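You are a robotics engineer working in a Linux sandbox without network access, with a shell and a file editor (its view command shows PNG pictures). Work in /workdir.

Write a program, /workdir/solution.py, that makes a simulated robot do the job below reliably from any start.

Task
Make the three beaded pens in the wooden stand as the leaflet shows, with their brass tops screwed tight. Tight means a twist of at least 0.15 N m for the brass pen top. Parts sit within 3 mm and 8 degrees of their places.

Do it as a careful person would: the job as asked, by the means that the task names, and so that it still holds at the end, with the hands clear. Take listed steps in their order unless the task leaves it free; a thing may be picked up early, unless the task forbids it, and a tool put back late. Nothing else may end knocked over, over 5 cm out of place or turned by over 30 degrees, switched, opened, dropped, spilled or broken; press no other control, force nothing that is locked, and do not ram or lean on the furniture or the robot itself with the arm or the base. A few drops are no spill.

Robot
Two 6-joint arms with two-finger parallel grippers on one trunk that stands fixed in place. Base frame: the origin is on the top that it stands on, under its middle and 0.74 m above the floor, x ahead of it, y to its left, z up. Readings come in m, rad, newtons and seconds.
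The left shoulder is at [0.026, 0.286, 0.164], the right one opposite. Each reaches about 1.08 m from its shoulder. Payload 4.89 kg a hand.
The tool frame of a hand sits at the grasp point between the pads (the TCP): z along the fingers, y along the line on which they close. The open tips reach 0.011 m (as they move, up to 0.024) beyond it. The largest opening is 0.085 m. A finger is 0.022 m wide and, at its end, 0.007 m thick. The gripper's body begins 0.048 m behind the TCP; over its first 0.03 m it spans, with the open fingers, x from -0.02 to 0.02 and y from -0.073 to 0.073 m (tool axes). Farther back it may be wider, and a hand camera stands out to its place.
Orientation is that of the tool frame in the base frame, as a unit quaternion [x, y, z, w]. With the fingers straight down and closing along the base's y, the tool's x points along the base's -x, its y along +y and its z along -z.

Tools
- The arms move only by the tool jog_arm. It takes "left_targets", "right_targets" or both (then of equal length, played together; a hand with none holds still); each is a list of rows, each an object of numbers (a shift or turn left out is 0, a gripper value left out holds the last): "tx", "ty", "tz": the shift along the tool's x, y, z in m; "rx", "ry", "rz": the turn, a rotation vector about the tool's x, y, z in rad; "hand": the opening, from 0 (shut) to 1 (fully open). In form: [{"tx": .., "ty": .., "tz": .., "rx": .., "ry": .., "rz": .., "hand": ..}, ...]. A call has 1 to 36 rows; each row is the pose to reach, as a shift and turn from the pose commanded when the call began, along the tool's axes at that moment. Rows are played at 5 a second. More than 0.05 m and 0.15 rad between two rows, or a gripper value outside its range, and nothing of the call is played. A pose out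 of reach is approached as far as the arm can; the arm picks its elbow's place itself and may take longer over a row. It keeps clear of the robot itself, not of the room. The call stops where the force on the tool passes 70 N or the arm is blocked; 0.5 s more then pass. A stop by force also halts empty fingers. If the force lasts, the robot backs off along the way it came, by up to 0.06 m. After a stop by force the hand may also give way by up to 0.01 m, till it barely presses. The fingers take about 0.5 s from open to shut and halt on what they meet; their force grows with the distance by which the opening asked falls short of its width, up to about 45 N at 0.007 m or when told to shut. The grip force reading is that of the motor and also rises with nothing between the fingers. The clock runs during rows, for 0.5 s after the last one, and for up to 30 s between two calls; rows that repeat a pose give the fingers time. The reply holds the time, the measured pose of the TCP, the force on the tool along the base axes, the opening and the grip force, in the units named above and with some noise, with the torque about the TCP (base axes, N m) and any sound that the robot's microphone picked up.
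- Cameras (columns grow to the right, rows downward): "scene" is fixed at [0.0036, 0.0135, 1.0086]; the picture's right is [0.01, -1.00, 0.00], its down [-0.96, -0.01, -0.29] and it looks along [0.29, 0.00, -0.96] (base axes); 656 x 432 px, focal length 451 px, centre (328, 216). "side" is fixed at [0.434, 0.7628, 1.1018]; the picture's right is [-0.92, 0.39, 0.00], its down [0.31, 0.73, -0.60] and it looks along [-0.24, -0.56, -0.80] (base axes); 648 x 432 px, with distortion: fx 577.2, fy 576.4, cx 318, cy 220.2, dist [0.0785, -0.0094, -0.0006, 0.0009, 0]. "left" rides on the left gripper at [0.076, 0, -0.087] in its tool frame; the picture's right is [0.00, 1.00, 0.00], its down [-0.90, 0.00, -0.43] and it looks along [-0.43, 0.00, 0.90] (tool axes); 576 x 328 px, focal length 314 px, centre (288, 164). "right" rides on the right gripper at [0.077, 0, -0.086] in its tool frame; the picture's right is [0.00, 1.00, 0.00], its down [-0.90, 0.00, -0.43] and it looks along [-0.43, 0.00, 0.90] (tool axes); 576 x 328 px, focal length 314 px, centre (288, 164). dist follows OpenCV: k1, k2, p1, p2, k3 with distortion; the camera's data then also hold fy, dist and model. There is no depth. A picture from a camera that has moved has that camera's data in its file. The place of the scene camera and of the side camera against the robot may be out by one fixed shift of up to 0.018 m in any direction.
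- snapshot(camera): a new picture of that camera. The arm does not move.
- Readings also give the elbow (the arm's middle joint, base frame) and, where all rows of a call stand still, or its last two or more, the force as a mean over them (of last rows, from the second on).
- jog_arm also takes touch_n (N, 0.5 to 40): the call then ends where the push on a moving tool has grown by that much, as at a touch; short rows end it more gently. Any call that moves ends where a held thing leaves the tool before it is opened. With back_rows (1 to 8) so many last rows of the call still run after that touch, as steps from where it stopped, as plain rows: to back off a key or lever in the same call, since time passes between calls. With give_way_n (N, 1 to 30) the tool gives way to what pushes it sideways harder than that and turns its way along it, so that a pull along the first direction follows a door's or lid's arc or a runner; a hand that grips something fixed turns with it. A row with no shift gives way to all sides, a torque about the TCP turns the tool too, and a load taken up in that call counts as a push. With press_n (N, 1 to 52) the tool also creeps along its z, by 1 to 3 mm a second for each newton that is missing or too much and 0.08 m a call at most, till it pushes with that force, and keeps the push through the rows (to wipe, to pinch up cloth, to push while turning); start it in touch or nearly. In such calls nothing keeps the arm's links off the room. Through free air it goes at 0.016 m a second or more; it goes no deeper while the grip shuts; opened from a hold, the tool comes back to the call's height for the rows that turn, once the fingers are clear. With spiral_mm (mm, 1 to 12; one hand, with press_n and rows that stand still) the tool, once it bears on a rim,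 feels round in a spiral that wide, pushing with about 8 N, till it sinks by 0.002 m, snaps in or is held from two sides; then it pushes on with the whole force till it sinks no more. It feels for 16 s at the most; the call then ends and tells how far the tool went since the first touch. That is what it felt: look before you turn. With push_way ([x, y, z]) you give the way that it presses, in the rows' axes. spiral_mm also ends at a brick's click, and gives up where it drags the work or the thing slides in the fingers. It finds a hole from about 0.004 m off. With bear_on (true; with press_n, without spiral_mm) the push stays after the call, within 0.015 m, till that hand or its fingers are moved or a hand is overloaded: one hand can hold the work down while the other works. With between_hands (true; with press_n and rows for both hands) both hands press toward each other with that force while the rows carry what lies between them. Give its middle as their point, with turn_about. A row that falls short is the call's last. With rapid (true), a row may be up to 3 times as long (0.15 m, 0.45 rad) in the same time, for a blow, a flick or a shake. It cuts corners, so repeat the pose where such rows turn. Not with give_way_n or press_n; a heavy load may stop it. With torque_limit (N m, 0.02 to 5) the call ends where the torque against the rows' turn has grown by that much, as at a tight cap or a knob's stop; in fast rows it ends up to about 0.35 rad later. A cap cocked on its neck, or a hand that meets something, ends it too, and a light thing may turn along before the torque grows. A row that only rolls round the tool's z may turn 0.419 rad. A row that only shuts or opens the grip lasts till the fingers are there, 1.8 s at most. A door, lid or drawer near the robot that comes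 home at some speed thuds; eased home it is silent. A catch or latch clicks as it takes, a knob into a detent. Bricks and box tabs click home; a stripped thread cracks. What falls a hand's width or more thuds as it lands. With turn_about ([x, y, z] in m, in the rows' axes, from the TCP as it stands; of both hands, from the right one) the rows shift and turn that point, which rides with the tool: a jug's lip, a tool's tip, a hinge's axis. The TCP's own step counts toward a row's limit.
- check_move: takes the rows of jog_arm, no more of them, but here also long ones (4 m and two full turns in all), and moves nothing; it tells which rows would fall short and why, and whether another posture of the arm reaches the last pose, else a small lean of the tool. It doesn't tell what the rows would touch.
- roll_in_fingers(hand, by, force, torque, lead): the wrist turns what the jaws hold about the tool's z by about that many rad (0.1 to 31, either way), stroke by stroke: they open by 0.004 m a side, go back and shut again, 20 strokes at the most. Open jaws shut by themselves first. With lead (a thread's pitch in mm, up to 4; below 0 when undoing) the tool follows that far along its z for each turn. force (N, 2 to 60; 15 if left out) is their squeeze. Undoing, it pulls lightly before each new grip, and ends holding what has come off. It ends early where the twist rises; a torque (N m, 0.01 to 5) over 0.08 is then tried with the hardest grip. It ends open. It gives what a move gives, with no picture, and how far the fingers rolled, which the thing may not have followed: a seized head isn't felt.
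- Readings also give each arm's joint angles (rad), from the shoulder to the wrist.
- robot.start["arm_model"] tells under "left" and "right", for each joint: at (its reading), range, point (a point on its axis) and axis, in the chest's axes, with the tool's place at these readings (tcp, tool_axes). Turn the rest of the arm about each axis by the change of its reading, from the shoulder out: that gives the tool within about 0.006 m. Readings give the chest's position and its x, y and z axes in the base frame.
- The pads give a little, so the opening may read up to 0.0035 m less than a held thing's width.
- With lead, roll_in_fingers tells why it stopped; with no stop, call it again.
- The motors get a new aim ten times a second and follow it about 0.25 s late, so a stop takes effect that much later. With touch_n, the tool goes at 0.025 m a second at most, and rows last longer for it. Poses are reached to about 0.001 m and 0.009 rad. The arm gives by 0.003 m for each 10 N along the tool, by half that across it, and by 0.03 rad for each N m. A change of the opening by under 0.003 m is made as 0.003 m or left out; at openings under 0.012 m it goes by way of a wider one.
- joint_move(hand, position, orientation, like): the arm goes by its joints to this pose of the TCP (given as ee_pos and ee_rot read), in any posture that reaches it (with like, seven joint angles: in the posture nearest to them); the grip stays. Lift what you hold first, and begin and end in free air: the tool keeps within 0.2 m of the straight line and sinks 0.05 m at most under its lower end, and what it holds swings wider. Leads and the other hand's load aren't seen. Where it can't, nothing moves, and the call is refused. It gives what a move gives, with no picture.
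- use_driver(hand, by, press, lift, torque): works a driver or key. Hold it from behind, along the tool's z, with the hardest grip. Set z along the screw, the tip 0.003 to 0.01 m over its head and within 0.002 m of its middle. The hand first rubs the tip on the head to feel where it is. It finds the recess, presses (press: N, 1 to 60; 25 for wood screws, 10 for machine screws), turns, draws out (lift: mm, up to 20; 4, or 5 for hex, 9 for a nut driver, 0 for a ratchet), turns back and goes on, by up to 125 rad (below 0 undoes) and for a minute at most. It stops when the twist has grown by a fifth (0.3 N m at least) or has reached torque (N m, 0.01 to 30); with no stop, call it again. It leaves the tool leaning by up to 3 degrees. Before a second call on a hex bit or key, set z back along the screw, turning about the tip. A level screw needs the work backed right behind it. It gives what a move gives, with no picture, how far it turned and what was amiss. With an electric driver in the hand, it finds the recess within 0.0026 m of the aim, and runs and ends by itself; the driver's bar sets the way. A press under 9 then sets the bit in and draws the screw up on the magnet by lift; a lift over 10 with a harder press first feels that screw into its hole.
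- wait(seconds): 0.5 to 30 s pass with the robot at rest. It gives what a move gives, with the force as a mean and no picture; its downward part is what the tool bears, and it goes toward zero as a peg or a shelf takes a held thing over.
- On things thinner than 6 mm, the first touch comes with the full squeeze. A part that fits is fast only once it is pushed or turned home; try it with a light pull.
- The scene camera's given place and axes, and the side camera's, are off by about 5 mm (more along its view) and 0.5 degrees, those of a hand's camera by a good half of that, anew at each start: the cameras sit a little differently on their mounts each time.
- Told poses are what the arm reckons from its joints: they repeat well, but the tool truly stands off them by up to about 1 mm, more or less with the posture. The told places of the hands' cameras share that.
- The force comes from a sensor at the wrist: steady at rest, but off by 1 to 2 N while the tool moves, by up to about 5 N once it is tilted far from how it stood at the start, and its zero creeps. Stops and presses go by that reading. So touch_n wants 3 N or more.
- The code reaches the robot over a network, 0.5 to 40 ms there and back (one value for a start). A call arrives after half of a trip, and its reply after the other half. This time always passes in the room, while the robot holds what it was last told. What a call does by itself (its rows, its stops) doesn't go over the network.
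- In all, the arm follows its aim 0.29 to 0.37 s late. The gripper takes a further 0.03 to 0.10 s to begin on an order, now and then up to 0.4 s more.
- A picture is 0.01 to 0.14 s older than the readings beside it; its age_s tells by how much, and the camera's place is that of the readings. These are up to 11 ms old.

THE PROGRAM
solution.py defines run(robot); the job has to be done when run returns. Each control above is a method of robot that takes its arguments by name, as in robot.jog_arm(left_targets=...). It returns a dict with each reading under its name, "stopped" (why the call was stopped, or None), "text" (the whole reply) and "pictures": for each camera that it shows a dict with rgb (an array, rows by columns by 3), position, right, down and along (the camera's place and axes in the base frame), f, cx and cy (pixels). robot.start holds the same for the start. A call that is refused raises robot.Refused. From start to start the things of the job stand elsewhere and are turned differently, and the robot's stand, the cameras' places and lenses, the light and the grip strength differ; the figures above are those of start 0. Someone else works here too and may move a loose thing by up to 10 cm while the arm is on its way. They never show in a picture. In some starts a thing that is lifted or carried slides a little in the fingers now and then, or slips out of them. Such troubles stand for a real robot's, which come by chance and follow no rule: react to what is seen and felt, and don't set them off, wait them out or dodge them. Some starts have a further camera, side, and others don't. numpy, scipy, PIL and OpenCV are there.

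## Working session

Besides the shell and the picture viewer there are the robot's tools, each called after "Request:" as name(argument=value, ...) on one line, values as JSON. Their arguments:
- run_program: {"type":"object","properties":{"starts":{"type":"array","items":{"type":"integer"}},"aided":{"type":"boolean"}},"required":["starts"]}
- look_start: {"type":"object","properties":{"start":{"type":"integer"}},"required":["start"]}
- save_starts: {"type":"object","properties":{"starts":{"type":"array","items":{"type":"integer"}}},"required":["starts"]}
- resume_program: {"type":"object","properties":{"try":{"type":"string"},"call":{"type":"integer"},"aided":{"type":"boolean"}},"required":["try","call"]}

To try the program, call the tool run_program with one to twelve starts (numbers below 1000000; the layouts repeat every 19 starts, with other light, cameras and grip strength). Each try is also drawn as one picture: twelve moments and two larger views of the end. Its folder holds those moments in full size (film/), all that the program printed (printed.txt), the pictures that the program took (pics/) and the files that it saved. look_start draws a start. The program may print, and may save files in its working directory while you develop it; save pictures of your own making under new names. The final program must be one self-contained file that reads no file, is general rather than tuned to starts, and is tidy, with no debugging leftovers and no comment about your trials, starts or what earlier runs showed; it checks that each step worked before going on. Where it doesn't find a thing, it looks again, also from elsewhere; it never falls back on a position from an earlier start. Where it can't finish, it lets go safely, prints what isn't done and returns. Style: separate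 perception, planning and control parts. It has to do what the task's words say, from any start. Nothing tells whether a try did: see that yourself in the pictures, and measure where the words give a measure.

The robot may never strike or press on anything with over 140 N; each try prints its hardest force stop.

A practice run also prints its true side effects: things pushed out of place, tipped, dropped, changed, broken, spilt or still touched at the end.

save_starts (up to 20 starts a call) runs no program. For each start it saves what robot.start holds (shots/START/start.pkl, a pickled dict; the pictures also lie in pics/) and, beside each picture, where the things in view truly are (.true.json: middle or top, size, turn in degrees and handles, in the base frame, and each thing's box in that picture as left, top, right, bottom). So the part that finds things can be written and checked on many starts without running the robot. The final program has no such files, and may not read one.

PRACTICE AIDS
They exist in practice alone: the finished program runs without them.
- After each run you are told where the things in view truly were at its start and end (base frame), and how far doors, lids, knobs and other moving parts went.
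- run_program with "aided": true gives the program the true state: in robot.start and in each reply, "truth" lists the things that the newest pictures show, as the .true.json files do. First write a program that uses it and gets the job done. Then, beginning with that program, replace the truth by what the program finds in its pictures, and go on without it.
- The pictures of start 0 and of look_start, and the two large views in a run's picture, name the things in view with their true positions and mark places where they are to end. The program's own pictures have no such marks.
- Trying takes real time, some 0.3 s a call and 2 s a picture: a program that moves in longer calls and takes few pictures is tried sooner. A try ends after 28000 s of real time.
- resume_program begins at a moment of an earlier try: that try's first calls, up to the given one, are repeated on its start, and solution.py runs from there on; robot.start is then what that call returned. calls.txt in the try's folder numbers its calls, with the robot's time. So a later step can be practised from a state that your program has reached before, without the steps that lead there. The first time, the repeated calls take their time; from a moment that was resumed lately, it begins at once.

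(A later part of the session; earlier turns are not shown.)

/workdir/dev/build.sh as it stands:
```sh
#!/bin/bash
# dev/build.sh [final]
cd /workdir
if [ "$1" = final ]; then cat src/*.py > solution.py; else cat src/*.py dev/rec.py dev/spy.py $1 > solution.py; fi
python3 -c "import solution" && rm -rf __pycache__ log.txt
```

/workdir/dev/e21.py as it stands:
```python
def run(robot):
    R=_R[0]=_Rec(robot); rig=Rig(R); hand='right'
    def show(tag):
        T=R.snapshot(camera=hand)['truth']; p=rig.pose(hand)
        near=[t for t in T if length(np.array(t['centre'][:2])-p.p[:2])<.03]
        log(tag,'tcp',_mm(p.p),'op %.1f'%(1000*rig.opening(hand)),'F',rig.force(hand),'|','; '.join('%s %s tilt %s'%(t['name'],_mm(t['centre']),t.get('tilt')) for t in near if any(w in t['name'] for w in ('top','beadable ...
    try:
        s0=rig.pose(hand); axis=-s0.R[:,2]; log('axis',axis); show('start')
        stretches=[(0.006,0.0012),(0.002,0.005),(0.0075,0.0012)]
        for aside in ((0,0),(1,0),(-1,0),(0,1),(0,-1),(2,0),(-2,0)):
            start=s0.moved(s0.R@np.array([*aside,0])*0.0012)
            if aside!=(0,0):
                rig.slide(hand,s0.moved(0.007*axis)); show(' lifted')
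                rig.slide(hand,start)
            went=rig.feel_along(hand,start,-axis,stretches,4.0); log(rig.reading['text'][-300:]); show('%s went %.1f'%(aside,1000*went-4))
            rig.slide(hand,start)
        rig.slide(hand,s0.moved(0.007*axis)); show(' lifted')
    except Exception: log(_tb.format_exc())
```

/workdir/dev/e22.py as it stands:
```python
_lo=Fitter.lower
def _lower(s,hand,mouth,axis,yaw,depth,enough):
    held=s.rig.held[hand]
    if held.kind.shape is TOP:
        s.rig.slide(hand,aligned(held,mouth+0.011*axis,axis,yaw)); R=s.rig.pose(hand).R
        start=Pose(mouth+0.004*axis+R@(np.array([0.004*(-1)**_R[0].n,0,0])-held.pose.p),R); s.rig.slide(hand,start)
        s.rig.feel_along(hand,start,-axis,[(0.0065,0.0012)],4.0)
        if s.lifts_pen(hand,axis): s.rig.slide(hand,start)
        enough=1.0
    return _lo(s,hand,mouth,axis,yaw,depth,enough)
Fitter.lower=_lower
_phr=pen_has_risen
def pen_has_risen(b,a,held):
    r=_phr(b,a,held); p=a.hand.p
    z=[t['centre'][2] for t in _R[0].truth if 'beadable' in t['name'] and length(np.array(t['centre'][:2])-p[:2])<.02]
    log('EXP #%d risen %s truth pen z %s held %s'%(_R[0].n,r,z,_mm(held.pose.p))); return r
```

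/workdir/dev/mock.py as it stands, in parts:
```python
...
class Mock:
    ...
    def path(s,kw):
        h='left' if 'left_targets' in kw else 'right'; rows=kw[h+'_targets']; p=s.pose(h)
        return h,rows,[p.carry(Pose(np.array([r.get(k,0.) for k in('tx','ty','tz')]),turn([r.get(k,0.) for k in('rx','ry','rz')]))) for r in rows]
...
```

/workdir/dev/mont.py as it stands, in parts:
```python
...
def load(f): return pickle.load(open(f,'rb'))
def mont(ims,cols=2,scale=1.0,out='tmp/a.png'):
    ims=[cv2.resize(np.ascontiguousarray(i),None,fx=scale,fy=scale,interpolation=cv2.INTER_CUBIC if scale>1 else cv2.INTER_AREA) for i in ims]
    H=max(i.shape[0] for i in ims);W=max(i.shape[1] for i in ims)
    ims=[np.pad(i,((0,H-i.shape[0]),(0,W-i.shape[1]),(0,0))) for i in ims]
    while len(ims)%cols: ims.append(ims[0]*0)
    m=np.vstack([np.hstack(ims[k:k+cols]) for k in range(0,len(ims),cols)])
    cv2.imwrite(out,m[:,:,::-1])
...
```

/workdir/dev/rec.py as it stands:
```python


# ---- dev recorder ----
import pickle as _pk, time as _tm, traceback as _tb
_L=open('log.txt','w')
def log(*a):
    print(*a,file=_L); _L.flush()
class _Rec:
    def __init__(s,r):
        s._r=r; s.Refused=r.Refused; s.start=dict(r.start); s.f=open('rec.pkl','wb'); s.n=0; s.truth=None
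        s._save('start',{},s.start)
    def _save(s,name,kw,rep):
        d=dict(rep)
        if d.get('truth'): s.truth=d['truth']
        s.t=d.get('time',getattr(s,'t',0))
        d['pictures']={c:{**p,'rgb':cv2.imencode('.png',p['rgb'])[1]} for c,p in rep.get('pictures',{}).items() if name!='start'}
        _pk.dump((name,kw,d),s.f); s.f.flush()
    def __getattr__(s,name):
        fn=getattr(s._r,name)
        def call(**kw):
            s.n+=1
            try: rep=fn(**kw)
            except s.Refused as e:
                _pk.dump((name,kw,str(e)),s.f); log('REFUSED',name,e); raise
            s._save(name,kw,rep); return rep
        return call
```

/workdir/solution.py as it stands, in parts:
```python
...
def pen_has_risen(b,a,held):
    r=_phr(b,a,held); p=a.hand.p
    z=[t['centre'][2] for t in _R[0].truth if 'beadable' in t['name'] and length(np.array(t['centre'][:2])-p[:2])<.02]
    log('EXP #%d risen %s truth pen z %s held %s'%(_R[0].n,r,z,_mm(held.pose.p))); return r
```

Request:
run_program(starts=[163,172,173,175,178,180,183,186], aided=true)

```text
start 163: the program ran to its end; ended at 1709 s after 1058 calls; force stops 0; side effects: none; picture: runs/038_start163/film.png
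truly, at the start (base frame, m): wooden pen stand middle [0.342, -0.093, 0.02], turned 90.0 degrees; red round bead middle [0.343, 0.19, 0.016], turned 87.0 degrees; white disc bead middle [0.405, 0.12, 0.018], turned -90.0 degrees; green faceted bead middle [0.273, 0.308, 0.007], turned 168.0 degrees; gold beadable pen middle [0.39, -0.4, 0.075], turned -90.0 degrees; teal faceted bead middle [0.493, 0.274, 0.007], turned 53.0 degrees; blue round bead middle [0.298, 0.239, 0.021], turned -128.0 degrees; orange disc bead middle [0.405, 0.18, 0.018], turned -90.0 degrees; pink beadable pen middle [0.39, -0.28, 0.075], turned -90.0 degrees; yellow disc bead middle [0.295, 0.18, 0.018], turned -90.0 degrees; purple faceted bead middle [0.275, 0.055, 0.007], turned 108.0 degrees; pink round bead middle [0.353, 0.147, 0.016], turned -96.0 degrees; blue beadable pen middle [0.39, -0.34, 0.075], turned -90.0 degrees; brass pen top middle [0.232, -0.375, 0.008], turned 85.0 degrees; brass pen top middle [0.307, -0.284, 0.022], turned 65.0 degrees; brass pen top middle [0.335, -0.34, 0.016], turned 13.0 degrees
truly, at the end (base frame, m): wooden pen stand middle [0.342, -0.093, 0.02], turned 89.0 degrees; red round bead middle [0.341, -0.158, 0.104], turned -71.0 degrees; white disc bead middle [0.341, -0.158, 0.117], turned -167.0 degrees; green faceted bead middle [0.341, -0.158, 0.129], turned 0.0 degrees; gold beadable pen middle [0.341, -0.158, 0.075], turned -164.0 degrees; teal faceted bead middle [0.341, -0.093, 0.103], turned 12.0 degrees; blue round bead middle [0.341, -0.093, 0.118], turned 73.0 degrees; orange disc bead middle [0.341, -0.093, 0.131], turned -106.0 degrees; pink beadable pen middle [0.341, -0.093, 0.075], turned -146.0 degrees; yellow disc bead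 middle [0.343, -0.028, 0.101], turned -72.0 degrees; purple faceted bead middle [0.343, -0.028, 0.113], turned 86.0 degrees; pink round bead middle [0.342, -0.028, 0.128], turned -130.0 degrees; blue beadable pen middle [0.343, -0.028, 0.075], turned -63.0 degrees; brass pen top middle [0.342, -0.028, 0.145], turned 102.0 degrees; brass pen top middle [0.341, -0.093, 0.145], turned -115.0 degrees; brass pen top middle [0.341, -0.158, 0.145], turned -65.0 degrees

start 172: the program ran to its end; ended at 1251 s after 748 calls; force stops 0; side effects: none; picture: runs/038_start172/film.png
truly, at the start (base frame, m): wooden pen stand middle [0.283, -0.008, 0.02], turned -4.0 degrees; red round bead middle [0.335, 0.352, 0.016], turned 142.0 degrees; white disc bead middle [0.405, 0.27, 0.018], turned -90.0 degrees; green faceted bead middle [0.458, 0.201, 0.007], turned -158.0 degrees; gold beadable pen middle [0.39, -0.25, 0.075], turned -90.0 degrees; teal faceted bead middle [0.212, 0.25, 0.007], turned 17.0 degrees; blue round bead middle [0.465, 0.238, 0.008], turned -167.0 degrees; orange disc bead middle [0.405, 0.33, 0.018], turned -90.0 degrees; pink beadable pen middle [0.39, -0.13, 0.075], turned -90.0 degrees; yellow disc bead middle [0.295, 0.33, 0.018], turned -90.0 degrees; purple faceted bead middle [0.198, 0.372, 0.007], turned -19.0 degrees; pink round bead middle [0.384, 0.384, 0.016], turned 18.0 degrees; blue beadable pen middle [0.39, -0.19, 0.075], turned -90.0 degrees; brass pen top middle [0.252, 0.157, 0.008], turned 107.0 degrees; brass pen top middle [0.351, -0.19, 0.016], turned 110.0 degrees; brass pen top middle [0.305, -0.25, 0.021], turned 90.0 degrees
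truly, at the end (base frame, m): wooden pen stand middle [0.283, -0.006, 0.02], turned -5.0 degrees; red round bead middle [0.219, 0.0, 0.104], turned 131.0 degrees; white disc bead middle [0.219, 0.0, 0.117], turned -165.0 degrees; green faceted bead middle [0.219, 0.0, 0.129], turned 165.0 degrees; gold beadable pen middle [0.219, 0.0, 0.075], turned -45.0 degrees; teal faceted bead middle [0.283, -0.006, 0.103], turned 6.0 degrees; blue round bead middle [0.283, -0.006, 0.118], turned 130.0 degrees; orange disc bead middle [0.283, -0.006, 0.131], turned -140.0 degrees; pink beadable pen middle [0.283, -0.006, 0.075], turned -84.0 degrees; yellow disc bead middle [0.348, -0.011, 0.101], turned -124.0 degrees; purple faceted bead middle [0.349, -0.011, 0.113], turned -49.0 degrees; pink round bead middle [0.348, -0.012, 0.128], turned -50.0 degrees; blue beadable pen middle [0.348, -0.011, 0.075], turned -3.0 degrees; brass pen top middle [0.283, -0.006, 0.145], turned 66.0 degrees; brass pen top middle [0.219, 0.0, 0.145], turned 150.0 degrees; brass pen top middle [0.348, -0.011, 0.145], turned 121.0 degrees

start 173: the program ran to its end; ended at 1492 s after 880 calls; force stops 0; side effects: none; picture: runs/038_start173/film.png
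truly, at the start (base frame, m): wooden pen stand middle [0.252, -0.051, 0.02], turned -70.0 degrees; red round bead middle [0.25, 0.254, 0.021], turned -89.0 degrees; white disc bead middle [0.306, 0.195, 0.018], turned -89.0 degrees; green faceted bead middle [0.141, 0.009, 0.007], turned -54.0 degrees; gold beadable pen middle [0.29, -0.35, 0.075], turned -90.0 degrees; teal faceted bead middle [0.267, 0.085, 0.007], turned -111.0 degrees; blue round bead middle [0.305, 0.121, 0.008], turned 41.0 degrees; orange disc bead middle [0.305, 0.255, 0.018], turned -89.0 degrees; pink beadable pen middle [0.29, -0.23, 0.075], turned -90.0 degrees; yellow disc bead middle [0.195, 0.253, 0.018], turned -89.0 degrees; purple faceted bead middle [0.362, 0.313, 0.007], turned -128.0 degrees; pink round bead middle [0.251, 0.194, 0.021], turned -89.0 degrees; blue beadable pen middle [0.29, -0.29, 0.075], turned -90.0 degrees; brass pen top middle [0.358, -0.176, 0.008], turned 124.0 degrees; brass pen top middle [0.238, -0.266, 0.016], turned 107.0 degrees; brass pen top middle [0.221, -0.33, 0.016], turned -129.0 degrees
truly, at the end (base frame, m): wooden pen stand middle [0.252, -0.052, 0.02], turned -70.0 degrees; red round bead middle [0.229, 0.01, 0.104], turned 161.0 degrees; white disc bead middle [0.229, 0.01, 0.117], turned -115.0 degrees; green faceted bead middle [0.229, 0.01, 0.129], turned -84.0 degrees; gold beadable pen middle [0.23, 0.01, 0.075], turned -40.0 degrees; teal faceted bead middle [0.252, -0.052, 0.103], turned 144.0 degrees; blue round bead middle [0.252, -0.052, 0.118], turned -92.0 degrees; orange disc bead middle [0.252, -0.052, 0.131], turned 119.0 degrees; pink beadable pen middle [0.252, -0.052, 0.075], turned 177.0 degrees; yellow disc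 bead middle [0.275, -0.113, 0.101], turned 166.0 degrees; purple faceted bead middle [0.275, -0.113, 0.113], turned 148.0 degrees; pink round bead middle [0.275, -0.113, 0.128], turned 174.0 degrees; blue beadable pen middle [0.275, -0.113, 0.075], turned -110.0 degrees; brass pen top middle [0.252, -0.052, 0.145], turned -24.0 degrees; brass pen top middle [0.275, -0.113, 0.145], turned 96.0 degrees; brass pen top middle [0.23, 0.01, 0.145], turned -126.0 degrees

start 175: the program ran to its end; ended at 1372 s after 823 calls; force stops 0; side effects: none; picture: runs/038_start175/film.png
truly, at the start (base frame, m): wooden pen stand middle [0.191, 0.016, 0.02], turned 43.0 degrees; red round bead middle [0.25, 0.28, 0.021], turned -90.0 degrees; white disc bead middle [0.305, 0.22, 0.018], turned -90.0 degrees; green faceted bead middle [0.369, 0.271, 0.007], turned -159.0 degrees; gold beadable pen middle [0.29, -0.3, 0.075], turned -90.0 degrees; teal faceted bead middle [0.297, 0.42, 0.007], turned 146.0 degrees; blue round bead middle [0.151, 0.314, 0.009], turned 107.0 degrees; orange disc bead middle [0.305, 0.28, 0.018], turned -90.0 degrees; pink beadable pen middle [0.29, -0.18, 0.075], turned -90.0 degrees; yellow disc bead middle [0.195, 0.28, 0.018], turned -90.0 degrees; purple faceted bead middle [0.367, 0.193, 0.007], turned -111.0 degrees; pink round bead middle [0.25, 0.22, 0.021], turned -90.0 degrees; blue beadable pen middle [0.29, -0.24, 0.075], turned -90.0 degrees; brass pen top middle [0.186, -0.383, 0.008], turned -91.0 degrees; brass pen top middle [0.259, -0.231, 0.016], turned -69.0 degrees; brass pen top middle [0.205, -0.3, 0.021], turned 90.0 degrees
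truly, at the end (base frame, m): wooden pen stand middle [0.193, 0.016, 0.02], turned 43.0 degrees; red round bead middle [0.146, -0.028, 0.104], turned -84.0 degrees; white disc bead middle [0.146, -0.028, 0.117], turned 172.0 degrees; green faceted bead middle [0.146, -0.028, 0.129], turned 157.0 degrees; gold beadable pen middle [0.146, -0.028, 0.075], turned -69.0 degrees; teal faceted bead middle [0.193, 0.016, 0.103], turned 66.0 degrees; blue round bead middle [0.193, 0.016, 0.118], turned -52.0 degrees; orange disc bead middle [0.193, 0.016, 0.131], turned -179.0 degrees; pink beadable pen middle [0.193, 0.016, 0.075], turned -159.0 degrees; yellow disc bead middle [0.241, 0.06, 0.101], turned -134.0 degrees; purple faceted bead middle [0.241, 0.06, 0.113], turned -146.0 degrees; pink round bead middle [0.24, 0.06, 0.128], turned -154.0 degrees; blue beadable pen middle [0.241, 0.061, 0.075], turned -41.0 degrees; brass pen top middle [0.193, 0.016, 0.145], turned -137.0 degrees; brass pen top middle [0.241, 0.061, 0.145], turned -57.0 degrees; brass pen top middle [0.146, -0.028, 0.145], turned 58.0 degrees

start 178: the program ran to its end; ended at 1290 s after 801 calls; force stops 0; side effects: none; picture: runs/038_start178/film.png
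truly, at the start (base frame, m): wooden pen stand middle [0.309, -0.006, 0.02], turned 99.0 degrees; red round bead middle [0.359, 0.254, 0.016], turned 76.0 degrees; white disc bead middle [0.405, 0.22, 0.018], turned -90.0 degrees; green faceted bead middle [0.408, 0.075, 0.007], turned -48.0 degrees; gold beadable pen middle [0.39, -0.3, 0.075], turned -90.0 degrees; teal faceted bead middle [0.239, 0.396, 0.007], turned 155.0 degrees; blue round bead middle [0.444, 0.256, 0.008], turned -134.0 degrees; orange disc bead middle [0.405, 0.28, 0.018], turned -90.0 degrees; pink beadable pen middle [0.39, -0.18, 0.075], turned -90.0 degrees; yellow disc bead middle [0.295, 0.28, 0.018], turned -90.0 degrees; purple faceted bead middle [0.402, 0.384, 0.007], turned -28.0 degrees; pink round bead middle [0.35, 0.22, 0.021], turned -90.0 degrees; blue beadable pen middle [0.39, -0.24, 0.075], turned -90.0 degrees; brass pen top middle [0.408, -0.131, 0.008], turned -123.0 degrees; brass pen top middle [0.333, -0.235, 0.016], turned -142.0 degrees; brass pen top middle [0.305, -0.3, 0.021], turned 90.0 degrees
truly, at the end (base frame, m): wooden pen stand middle [0.309, -0.007, 0.02], turned 99.0 degrees; red round bead middle [0.318, -0.071, 0.104], turned -47.0 degrees; white disc bead middle [0.319, -0.071, 0.117], turned -162.0 degrees; green faceted bead middle [0.319, -0.071, 0.129], turned 164.0 degrees; gold beadable pen middle [0.319, -0.072, 0.075], turned -151.0 degrees; teal faceted bead middle [0.309, -0.008, 0.103], turned 84.0 degrees; blue round bead middle [0.309, -0.007, 0.118], turned 127.0 degrees; orange disc bead middle [0.309, -0.007, 0.131], turned -136.0 degrees; pink beadable pen middle [0.309, -0.008, 0.075], turned -96.0 degrees; yellow disc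 bead middle [0.299, 0.057, 0.101], turned -126.0 degrees; purple faceted bead middle [0.299, 0.057, 0.113], turned -85.0 degrees; pink round bead middle [0.3, 0.057, 0.128], turned -106.0 degrees; blue beadable pen middle [0.299, 0.057, 0.075], turned -87.0 degrees; brass pen top middle [0.319, -0.072, 0.145], turned 147.0 degrees; brass pen top middle [0.299, 0.057, 0.145], turned -114.0 degrees; brass pen top middle [0.309, -0.008, 0.145], turned 112.0 degrees

start 180: the program ran to its end; ended at 1334 s after 823 calls; force stops 0; side effects: none; picture: runs/038_start180/film.png
truly, at the start (base frame, m): wooden pen stand middle [0.328, -0.001, 0.02], turned -93.0 degrees; red round bead middle [0.315, 0.336, 0.017], turned 95.0 degrees; white disc bead middle [0.405, 0.22, 0.018], turned -90.0 degrees; green faceted bead middle [0.201, 0.133, 0.007], turned 55.0 degrees; gold beadable pen middle [0.39, -0.3, 0.075], turned -90.0 degrees; teal faceted bead middle [0.41, 0.1, 0.007], turned 53.0 degrees; blue round bead middle [0.239, 0.35, 0.008], turned -114.0 degrees; orange disc bead middle [0.405, 0.28, 0.018], turned -90.0 degrees; pink beadable pen middle [0.39, -0.18, 0.075], turned -90.0 degrees; yellow disc bead middle [0.295, 0.28, 0.018], turned -90.0 degrees; purple faceted bead middle [0.501, 0.302, 0.007], turned 10.0 degrees; pink round bead middle [0.363, 0.262, 0.016], turned -90.0 degrees; blue beadable pen middle [0.39, -0.24, 0.075], turned -90.0 degrees; brass pen top middle [0.463, -0.364, 0.008], turned -87.0 degrees; brass pen top middle [0.355, -0.183, 0.016], turned 166.0 degrees; brass pen top middle [0.305, -0.3, 0.021], turned 90.0 degrees
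truly, at the end (base frame, m): wooden pen stand middle [0.326, 0.0, 0.02], turned -93.0 degrees; red round bead middle [0.33, 0.065, 0.104], turned 132.0 degrees; white disc bead middle [0.329, 0.065, 0.117], turned -141.0 degrees; green faceted bead middle [0.329, 0.066, 0.129], turned 21.0 degrees; gold beadable pen middle [0.329, 0.065, 0.075], turned -87.0 degrees; teal faceted bead middle [0.326, 0.0, 0.103], turned 1.0 degrees; blue round bead middle [0.326, 0.0, 0.118], turned 69.0 degrees; orange disc bead middle [0.326, 0.0, 0.131], turned 118.0 degrees; pink beadable pen middle [0.326, 0.0, 0.075], turned 165.0 degrees; yellow disc bead middle [0.322, -0.065, 0.101], turned 165.0 degrees; purple faceted bead middle [0.322, -0.065, 0.113], turned -51.0 degrees; pink round bead middle [0.323, -0.065, 0.128], turned -167.0 degrees; blue beadable pen middle [0.322, -0.065, 0.075], turned -107.0 degrees; brass pen top middle [0.329, 0.065, 0.145], turned -65.0 degrees; brass pen top middle [0.323, -0.065, 0.145], turned 157.0 degrees; brass pen top middle [0.326, 0.0, 0.145], turned 21.0 degrees

start 183: the program ran to its end; ended at 1356 s after 828 calls; force stops 0; side effects: none; picture: runs/038_start183/film.png
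truly, at the start (base frame, m): wooden pen stand middle [0.25, -0.139, 0.02], turned 149.0 degrees; red round bead middle [0.23, 0.193, 0.016], turned -70.0 degrees; white disc bead middle [0.305, 0.12, 0.018], turned -90.0 degrees; green faceted bead middle [0.371, 0.013, 0.007], turned 67.0 degrees; gold beadable pen middle [0.29, -0.4, 0.075], turned -90.0 degrees; teal faceted bead middle [0.11, 0.25, 0.007], turned 5.0 degrees; blue round bead middle [0.314, 0.327, 0.008], turned -82.0 degrees; orange disc bead middle [0.305, 0.18, 0.018], turned -90.0 degrees; pink beadable pen middle [0.29, -0.28, 0.075], turned -90.0 degrees; yellow disc bead middle [0.195, 0.18, 0.018], turned -90.0 degrees; purple faceted bead middle [0.152, 0.192, 0.007], turned 36.0 degrees; pink round bead middle [0.25, 0.12, 0.021], turned -90.0 degrees; blue beadable pen middle [0.29, -0.34, 0.075], turned -90.0 degrees; brass pen top middle [0.221, -0.01, 0.008], turned 154.0 degrees; brass pen top middle [0.228, -0.389, 0.016], turned -144.0 degrees; brass pen top middle [0.239, -0.309, 0.016], turned -61.0 degrees
truly, at the end (base frame, m): wooden pen stand middle [0.252, -0.138, 0.02], turned 149.0 degrees; red round bead middle [0.307, -0.171, 0.104], turned 154.0 degrees; white disc bead middle [0.307, -0.171, 0.117], turned 70.0 degrees; green faceted bead middle [0.307, -0.171, 0.129], turned -65.0 degrees; gold beadable pen middle [0.307, -0.171, 0.075], turned -139.0 degrees; teal faceted bead middle [0.252, -0.138, 0.103], turned 170.0 degrees; blue round bead middle [0.251, -0.137, 0.118], turned 122.0 degrees; orange disc bead middle [0.251, -0.137, 0.131], turned -150.0 degrees; pink beadable pen middle [0.252, -0.138, 0.075], turned -71.0 degrees; yellow disc bead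 middle [0.196, -0.105, 0.101], turned -153.0 degrees; purple faceted bead middle [0.196, -0.105, 0.113], turned -18.0 degrees; pink round bead middle [0.196, -0.105, 0.128], turned 158.0 degrees; blue beadable pen middle [0.196, -0.105, 0.075], turned -33.0 degrees; brass pen top middle [0.196, -0.105, 0.145], turned 107.0 degrees; brass pen top middle [0.307, -0.171, 0.145], turned 133.0 degrees; brass pen top middle [0.252, -0.138, 0.145], turned -82.0 degrees

start 186: the program ran to its end; ended at 1202 s after 738 calls; force stops 0; side effects: none; picture: runs/038_start186/film.png
truly, at the start (base frame, m): wooden pen stand middle [0.295, -0.071, 0.02], turned -73.0 degrees; red round bead middle [0.326, 0.219, 0.016], turned 17.0 degrees; white disc bead middle [0.355, 0.12, 0.018], turned -90.0 degrees; green faceted bead middle [0.174, 0.169, 0.007], turned -81.0 degrees; gold beadable pen middle [0.34, -0.4, 0.075], turned -90.0 degrees; teal faceted bead middle [0.273, 0.324, 0.007], turned -122.0 degrees; blue round bead middle [0.414, 0.021, 0.008], turned -175.0 degrees; orange disc bead middle [0.355, 0.18, 0.018], turned -90.0 degrees; pink beadable pen middle [0.34, -0.28, 0.075], turned -90.0 degrees; yellow disc bead middle [0.245, 0.18, 0.018], turned -90.0 degrees; purple faceted bead middle [0.372, 0.312, 0.007], turned 106.0 degrees; pink round bead middle [0.3, 0.12, 0.021], turned -90.0 degrees; blue beadable pen middle [0.34, -0.34, 0.075], turned -90.0 degrees; brass pen top middle [0.201, 0.0, 0.008], turned -22.0 degrees; brass pen top middle [0.281, -0.312, 0.016], turned 90.0 degrees; brass pen top middle [0.274, -0.382, 0.016], turned -9.0 degrees
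truly, at the end (base frame, m): wooden pen stand middle [0.294, -0.071, 0.02], turned -73.0 degrees; red round bead middle [0.275, -0.009, 0.104], turned -28.0 degrees; white disc bead middle [0.275, -0.009, 0.117], turned -64.0 degrees; green faceted bead middle [0.275, -0.009, 0.129], turned -93.0 degrees; gold beadable pen middle [0.275, -0.008, 0.075], turned -19.0 degrees; teal faceted bead middle [0.294, -0.071, 0.103], turned -148.0 degrees; blue round bead middle [0.293, -0.071, 0.118], turned 159.0 degrees; orange disc bead middle [0.294, -0.071, 0.131], turned -118.0 degrees; pink beadable pen middle [0.294, -0.071, 0.075], turned -73.0 degrees; yellow disc bead middle [0.314, -0.133, 0.101], turned -142.0 degrees; purple faceted bead middle [0.314, -0.133, 0.113], turned 48.0 degrees; pink round bead middle [0.313, -0.133, 0.128], turned -98.0 degrees; blue beadable pen middle [0.313, -0.133, 0.075], turned -72.0 degrees; brass pen top middle [0.313, -0.133, 0.145], turned -50.0 degrees; brass pen top middle [0.275, -0.008, 0.145], turned 105.0 degrees; brass pen top middle [0.294, -0.071, 0.145], turned 16.0 degrees
```

```bash
cd /workdir; for d in runs/038_*; do echo "== $d"; grep "EXP\|TROUBLE\|STOP\|STUCK" $d/log.txt | sed 's/held.*//; s/truth pen z//' | cut -c1-150 | tr '\n' ';' ; echo; grep wring $d/log.txt | awk '{printf "%s ", $NF}'; echo; done
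```

```text
== runs/038_start163
  #265 t429 pull_off TROUBLE the fingers missed the blue round bead;  #266 t430 jog STOP stopped in row 4 (left hand): the ;  #447 t698 take STUCK;  #476 t758 set_down TROUBLE the right arm has no clear way;  #479 t766 take TROUBLE the orange disc bead is no longer where it was;EXP #580 risen False  [0.075] ;EXP #586 risen True  [0.086] ;  #615 t964 jog STOP stopped in row 2 (left hand): the ;  #620 t973 pull_off TROUBLE the fingers missed the brass top;EXP #702 risen False  [0.075] ;EXP #708 risen True  [0.087] ;EXP #747 risen False  [0.075] ;EXP #753 risen True  [0.086] ;
0.175 0.160 0.166 0.180 0.205 
== runs/038_start172
EXP #412 risen False  [0.075] ;EXP #418 risen True  [0.086] ;EXP #452 risen False  [0.075] ;EXP #458 risen True  [0.086] ;EXP #497 risen False  [0.075] ;EXP #503 risen True  [0.087] ;
0.195 0.215 0.205 
== runs/038_start173
  #311 t526 take TROUBLE the green faceted bead is no longer where it was;EXP #469 risen False  [0.075] ;EXP #475 risen True  [0.086] ;EXP #533 risen False  [0.075] ;EXP #539 risen True  [0.085] ;EXP #577 risen False  [0.075] ;EXP #583 risen True  [0.086] ;
0.185 0.175 0.160 0.191 0.185 
== runs/038_start175
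EXP #447 risen False  [0.075] ;EXP #453 risen True  [0.086] ;EXP #492 risen False  [0.075] ;EXP #498 risen True  [0.087] ;EXP #532 risen False  [0.075] ;EXP #538 risen True  [0.085] ;
0.185 0.175 0.185 0.195 
== runs/038_start178
EXP #406 risen False  [0.075] ;EXP #412 risen True  [0.086] ;EXP #449 risen False  [0.075] ;EXP #455 risen True  [0.087] ;EXP #487 risen False  [0.075] ;EXP #493 risen True  [0.086] ;
0.150 0.175 0.180 0.195 0.185 
== runs/038_start180
EXP #427 risen False  [0.075] ;EXP #433 risen True  [0.086] ;EXP #470 risen False  [0.075] ;EXP #476 risen True  [0.086] ;EXP #508 risen False  [0.075] ;EXP #514 risen True  [0.086] ;
0.185 0.175 0.170 0.185 0.189 
== runs/038_start183
EXP #418 risen False  [0.075] ;EXP #424 risen True  [0.086] ;EXP #470 risen False  [0.075] ;EXP #476 risen True  [0.087] ;EXP #508 risen False  [0.075] ;EXP #514 risen True  [0.085] ;
0.170 0.170 0.175 0.180 0.185 
== runs/038_start186
EXP #411 risen False  [0.075] ;EXP #417 risen True  [0.087] ;EXP #449 risen False  [0.075] ;EXP #455 risen True  [0.086] ;EXP #489 risen False  [0.075] ;EXP #495 risen True  [0.085] ;
0.200 0.230 0.200 
```

```bash
cd /workdir; dev/build.sh final; cp solution.py tmp/final_039.py; diff tmp/final_036.py solution.py; awk 'length>120' solution.py | wc -l; for r in 033 034 036 037 038; do echo "$r: first $(find runs/${r}_* -type f -printf '%TH:%TM\n' | sort | head -1) ends $(for d in runs/${r}_*; do date -u -r $d/film.png +%H:%M; done | sort | tr '\n' ' ')"; done; nproc; uptime
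```

```text
1040a1041,1050
> def pen_has_risen(before, after, held):
>     """Whether the beads below a held top have risen with the hand from one view to the next, or stayed behind."""
>     beads = np.vstack([circle(radius, -z) for radius in (0.004, 0.008) for z in np.arange(0.018, 0.046, 0.002)])
>     points = before.hand.carry(held.pose).p + beads
>     points = points[before.without([held.body(before.hand)]).shows(points)]
>     colours = sample(before.rgb, before.project(points))
>     risen, stayed = (np.abs(sample(after.rgb, view.project(points)) - colours).sum() for view in (before, after))
>     return risen < stayed
> 
> 
2453a2464,2469
>     def lifts_pen(self, hand, axis):
>         """Raise a held top from the end of a rod; whether the pen comes along."""
>         before = self.crew.look(hand)
>         self.rig.slide(hand, self.rig.pose(hand).moved(0.012 * axis))
>         return pen_has_risen(before, self.crew.look(hand), self.rig.held[hand])
> 
2457a2474
>         A top that lifts the pen has caught on the thread, and is let down again.
2469a2487
>             caught = held.kind.shape is TOP and self.lifts_pen(hand, axis)
2470a2489,2490
>             if caught:
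>                 return self.rig.feel_along(hand, start, -axis, stretches, 4.0) - run_up
0
033: first 00:00 ends 00:00 00:00 00:00 00:00 00:00 00:00 00:00 00:00 00:00 00:00 00:00 00:00 
034: first 00:00 ends 00:00 00:00 00:00 00:00 00:00 00:00 00:00 00:00 00:00 00:00 00:00 00:00 
036: first 00:00 ends 00:00 00:00 00:00 00:00 00:00 00:00 00:00 00:00 00:00 00:00 00:00 00:00 
037: first 00:00 ends 00:00 
038: first 00:00 ends 00:00 00:00 00:00 00:00 00:00 00:00 00:00 00:00 
2
 11:42:08 up 1 day,  9:35,  0 users,  load average: 0.00, 0.00, 0.00
```

```bash
cd /workdir; for r in 033 034 035 036 037 038; do echo "$r: $(stat -c '%z' runs/${r}_*/film.png | cut -c12-16 | sort | uniq -c | tr -s ' \n' ' ') | sim s: $(for d in runs/${r}_*; do echo -n "${d##*start}:$(tail -1 $d/calls.txt | awk '{print int($2)}') "; done)"; done; stat -c '%z %n' tmp/src_033 tmp/src_034 dev/e20.py tmp/sol_before.py dev/e21.py dev/e22.py | cut -c12-16,36-
```

```text
033:  3 00:06 1 00:07 1 00:08 1 00:10 1 00:12 2 00:13 1 00:14 1 00:21 1 00:27  | sim s: 114:1453 115:1638 116:1643 117:1642 118:1904 119:1637 120:1388 121:1506 122:1306 125:1607 127:1361 130:2267 
034:  1 01:34 3 01:40 1 01:41 1 01:42 4 01:44 1 01:47 1 01:49  | sim s: 135:1402 136:1468 139:1470 142:1333 143:1385 144:1705 145:1368 146:1384 147:1428 148:1407 150:1163 151:1321 
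035:  1 02:22 1 02:24 1 02:32  | sim s: 0:909 116:998 130:1170 
036:  1 03:45 2 03:46 1 03:47 2 03:48 1 03:49 1 03:50 2 03:51 1 03:52 1 04:10  | sim s: 152:1303 153:1258 155:1386 156:1364 157:1341 158:1392 159:1305 160:1402 163:2097 165:1306 168:1539 169:1244 
037:  1 05:17  | sim s: 163:1039 
038:  2 06:47 1 06:51 2 06:53 1 06:54 1 06:55 1 07:03  | sim s: 163:1709 172:1250 173:1491 175:1371 178:1290 180:1334 183:1356 186:1202 
23:04 tmp/src_033
00:41 tmp/src_034
01:53 dev/e20.py
02:48 tmp/sol_before.py
04:43 dev/e21.py
05:56 dev/e22.py
```

```bash
cd /workdir; cat > tmp/rs.py <<'E'
import glob,json,re
for d in sorted(glob.glob('runs/036_*')):
    P=sorted((int(re.search(r'pics/(\d+)_',f).group(1)),json.load(open(f))['position'][2]) for f in glob.glob(d+'/pics/*.json') if 'true' not in f and '/000_' not in f)
    hi=[n for n,z in P if z>0.385]; groups=[]
    for n in hi:
        if groups and n-groups[-1][-1]<16: groups[-1].append(n)
        else: groups.append([n])
    print(d[-3:],[(g[0],len(g)) for g in groups], repr(open(d+'/printed.txt').read()))
E
python tmp/rs.py; python - <<'E'
import cv2,glob,sys
sys.path.insert(0,'/workdir/dev')
from mont import mont
ims=[]
for d in sorted(glob.glob('/workdir/runs/036_*')):
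    im=cv2.imread(sorted(glob.glob(d+'/film/*.png'))[-1])[...,::-1].copy(); cv2.putText(im,d[-3:],(20,30),0,1,(255,0,0),2); ims.append(im)
mont(ims,3,0.8,'/workdir/tmp/b.png')
E
```

```text
152 [(7, 6)] ''
153 [(8, 6)] ''
155 [(8, 6), (518, 6)] ''
156 [(8, 6)] ''
157 [(8, 6)] ''
158 [(8, 6), (187, 6)] ''
159 [(8, 6)] ''
160 [(8, 6)] ''
163 [(8, 6), (593, 6), (702, 20), (783, 18), (890, 38)] ''
165 [(8, 6)] ''
168 [(8, 6), (505, 18)] ''
169 [(8, 6)] ''
```

View /workdir/tmp/b.png

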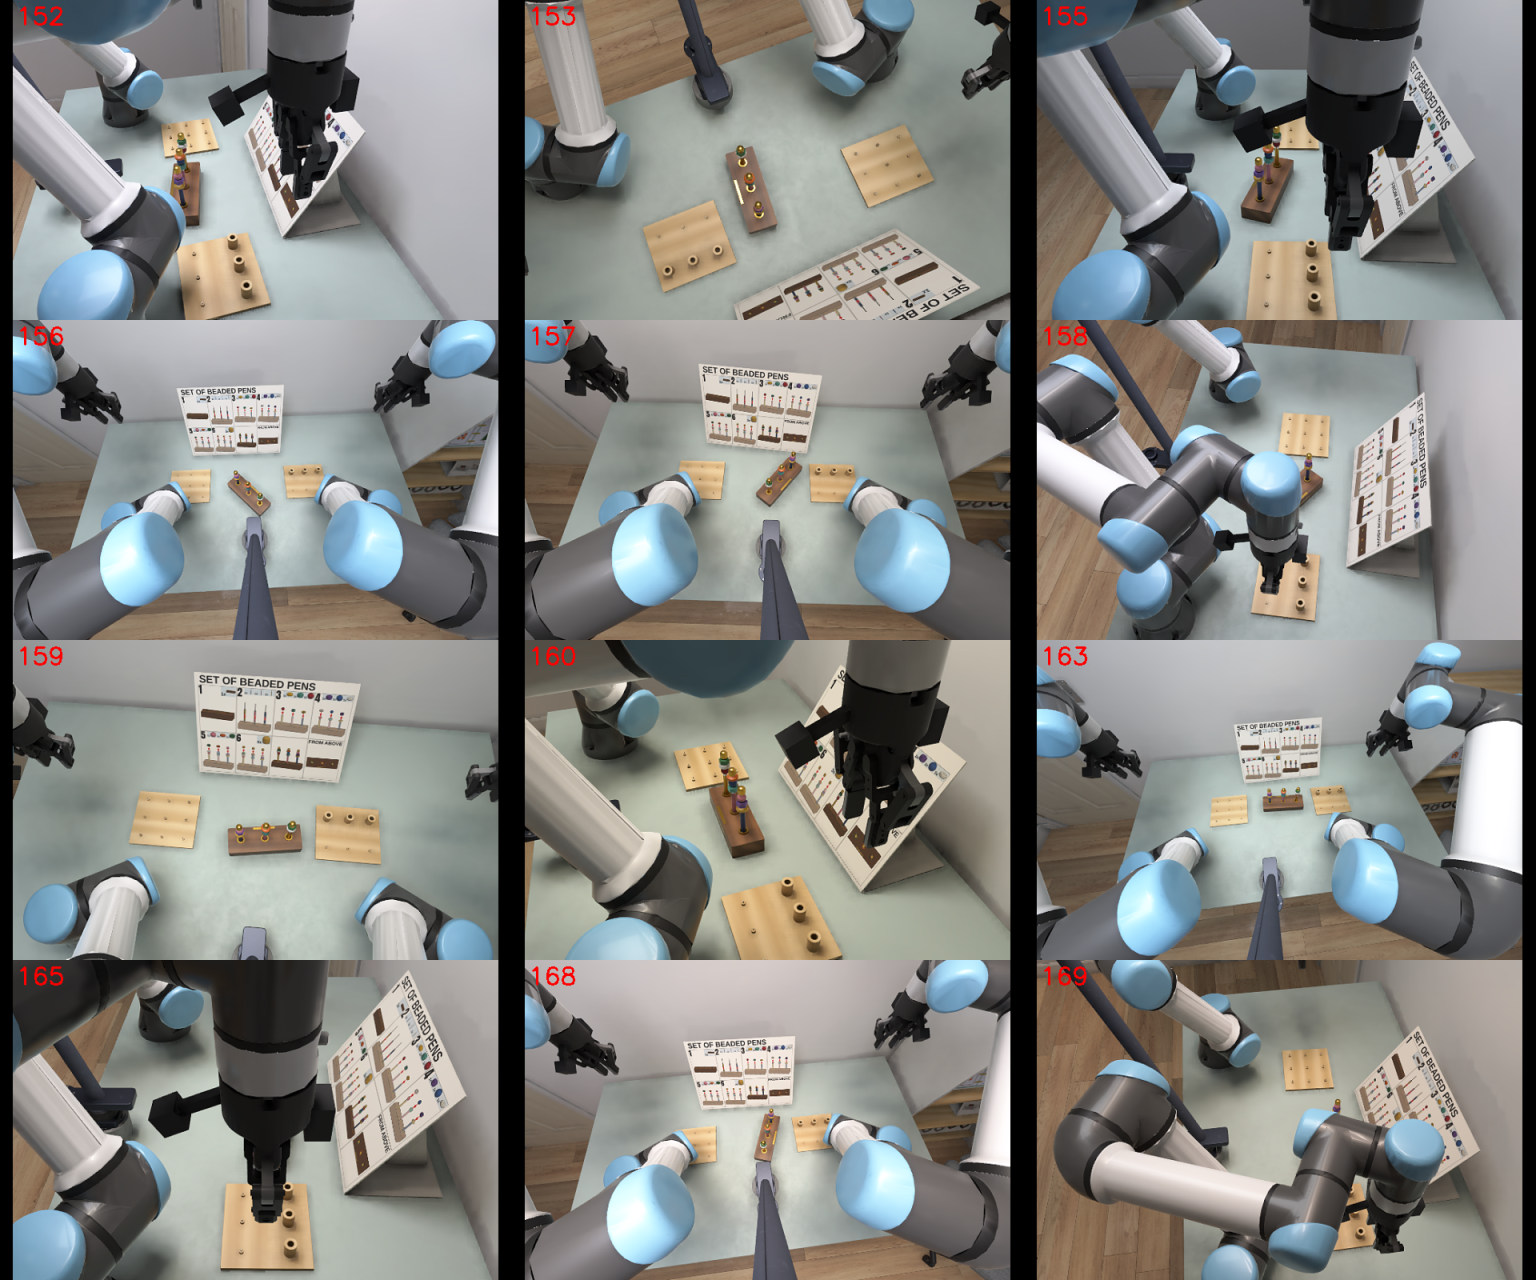

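```bash
cd /workdir; python - <<'E'
import cv2,glob,sys,re,numpy as np
sys.path.insert(0,'/workdir/dev')
from mont import mont
ims=[]
for s,n,before,after in ((155,518,4,(6,7,8,9)),(158,187,4,(6,7,8,9)),(168,505,4,(18,19,20,21))):
    fs=sorted(glob.glob(f'runs/036_start{s}/pics/*.png'),key=lambda f:int(re.search(r'pics/(\d+)_',f).group(1)))
    i=[int(re.search(r'pics/(\d+)_',f).group(1)) for f in fs].index(n)
    for k in [*range(i-before,i),*(i+a for a in after)]:
        im=np.ascontiguousarray(cv2.imread(fs[k])[::-1,::-1,::-1]); cv2.putText(im,f'{s} '+fs[k].split('/')[-1][:-4],(5,25),0,0.9,(255,0,0),2); ims.append(im)
mont(ims,4,0.66)
E
```

```text
(no output)
```

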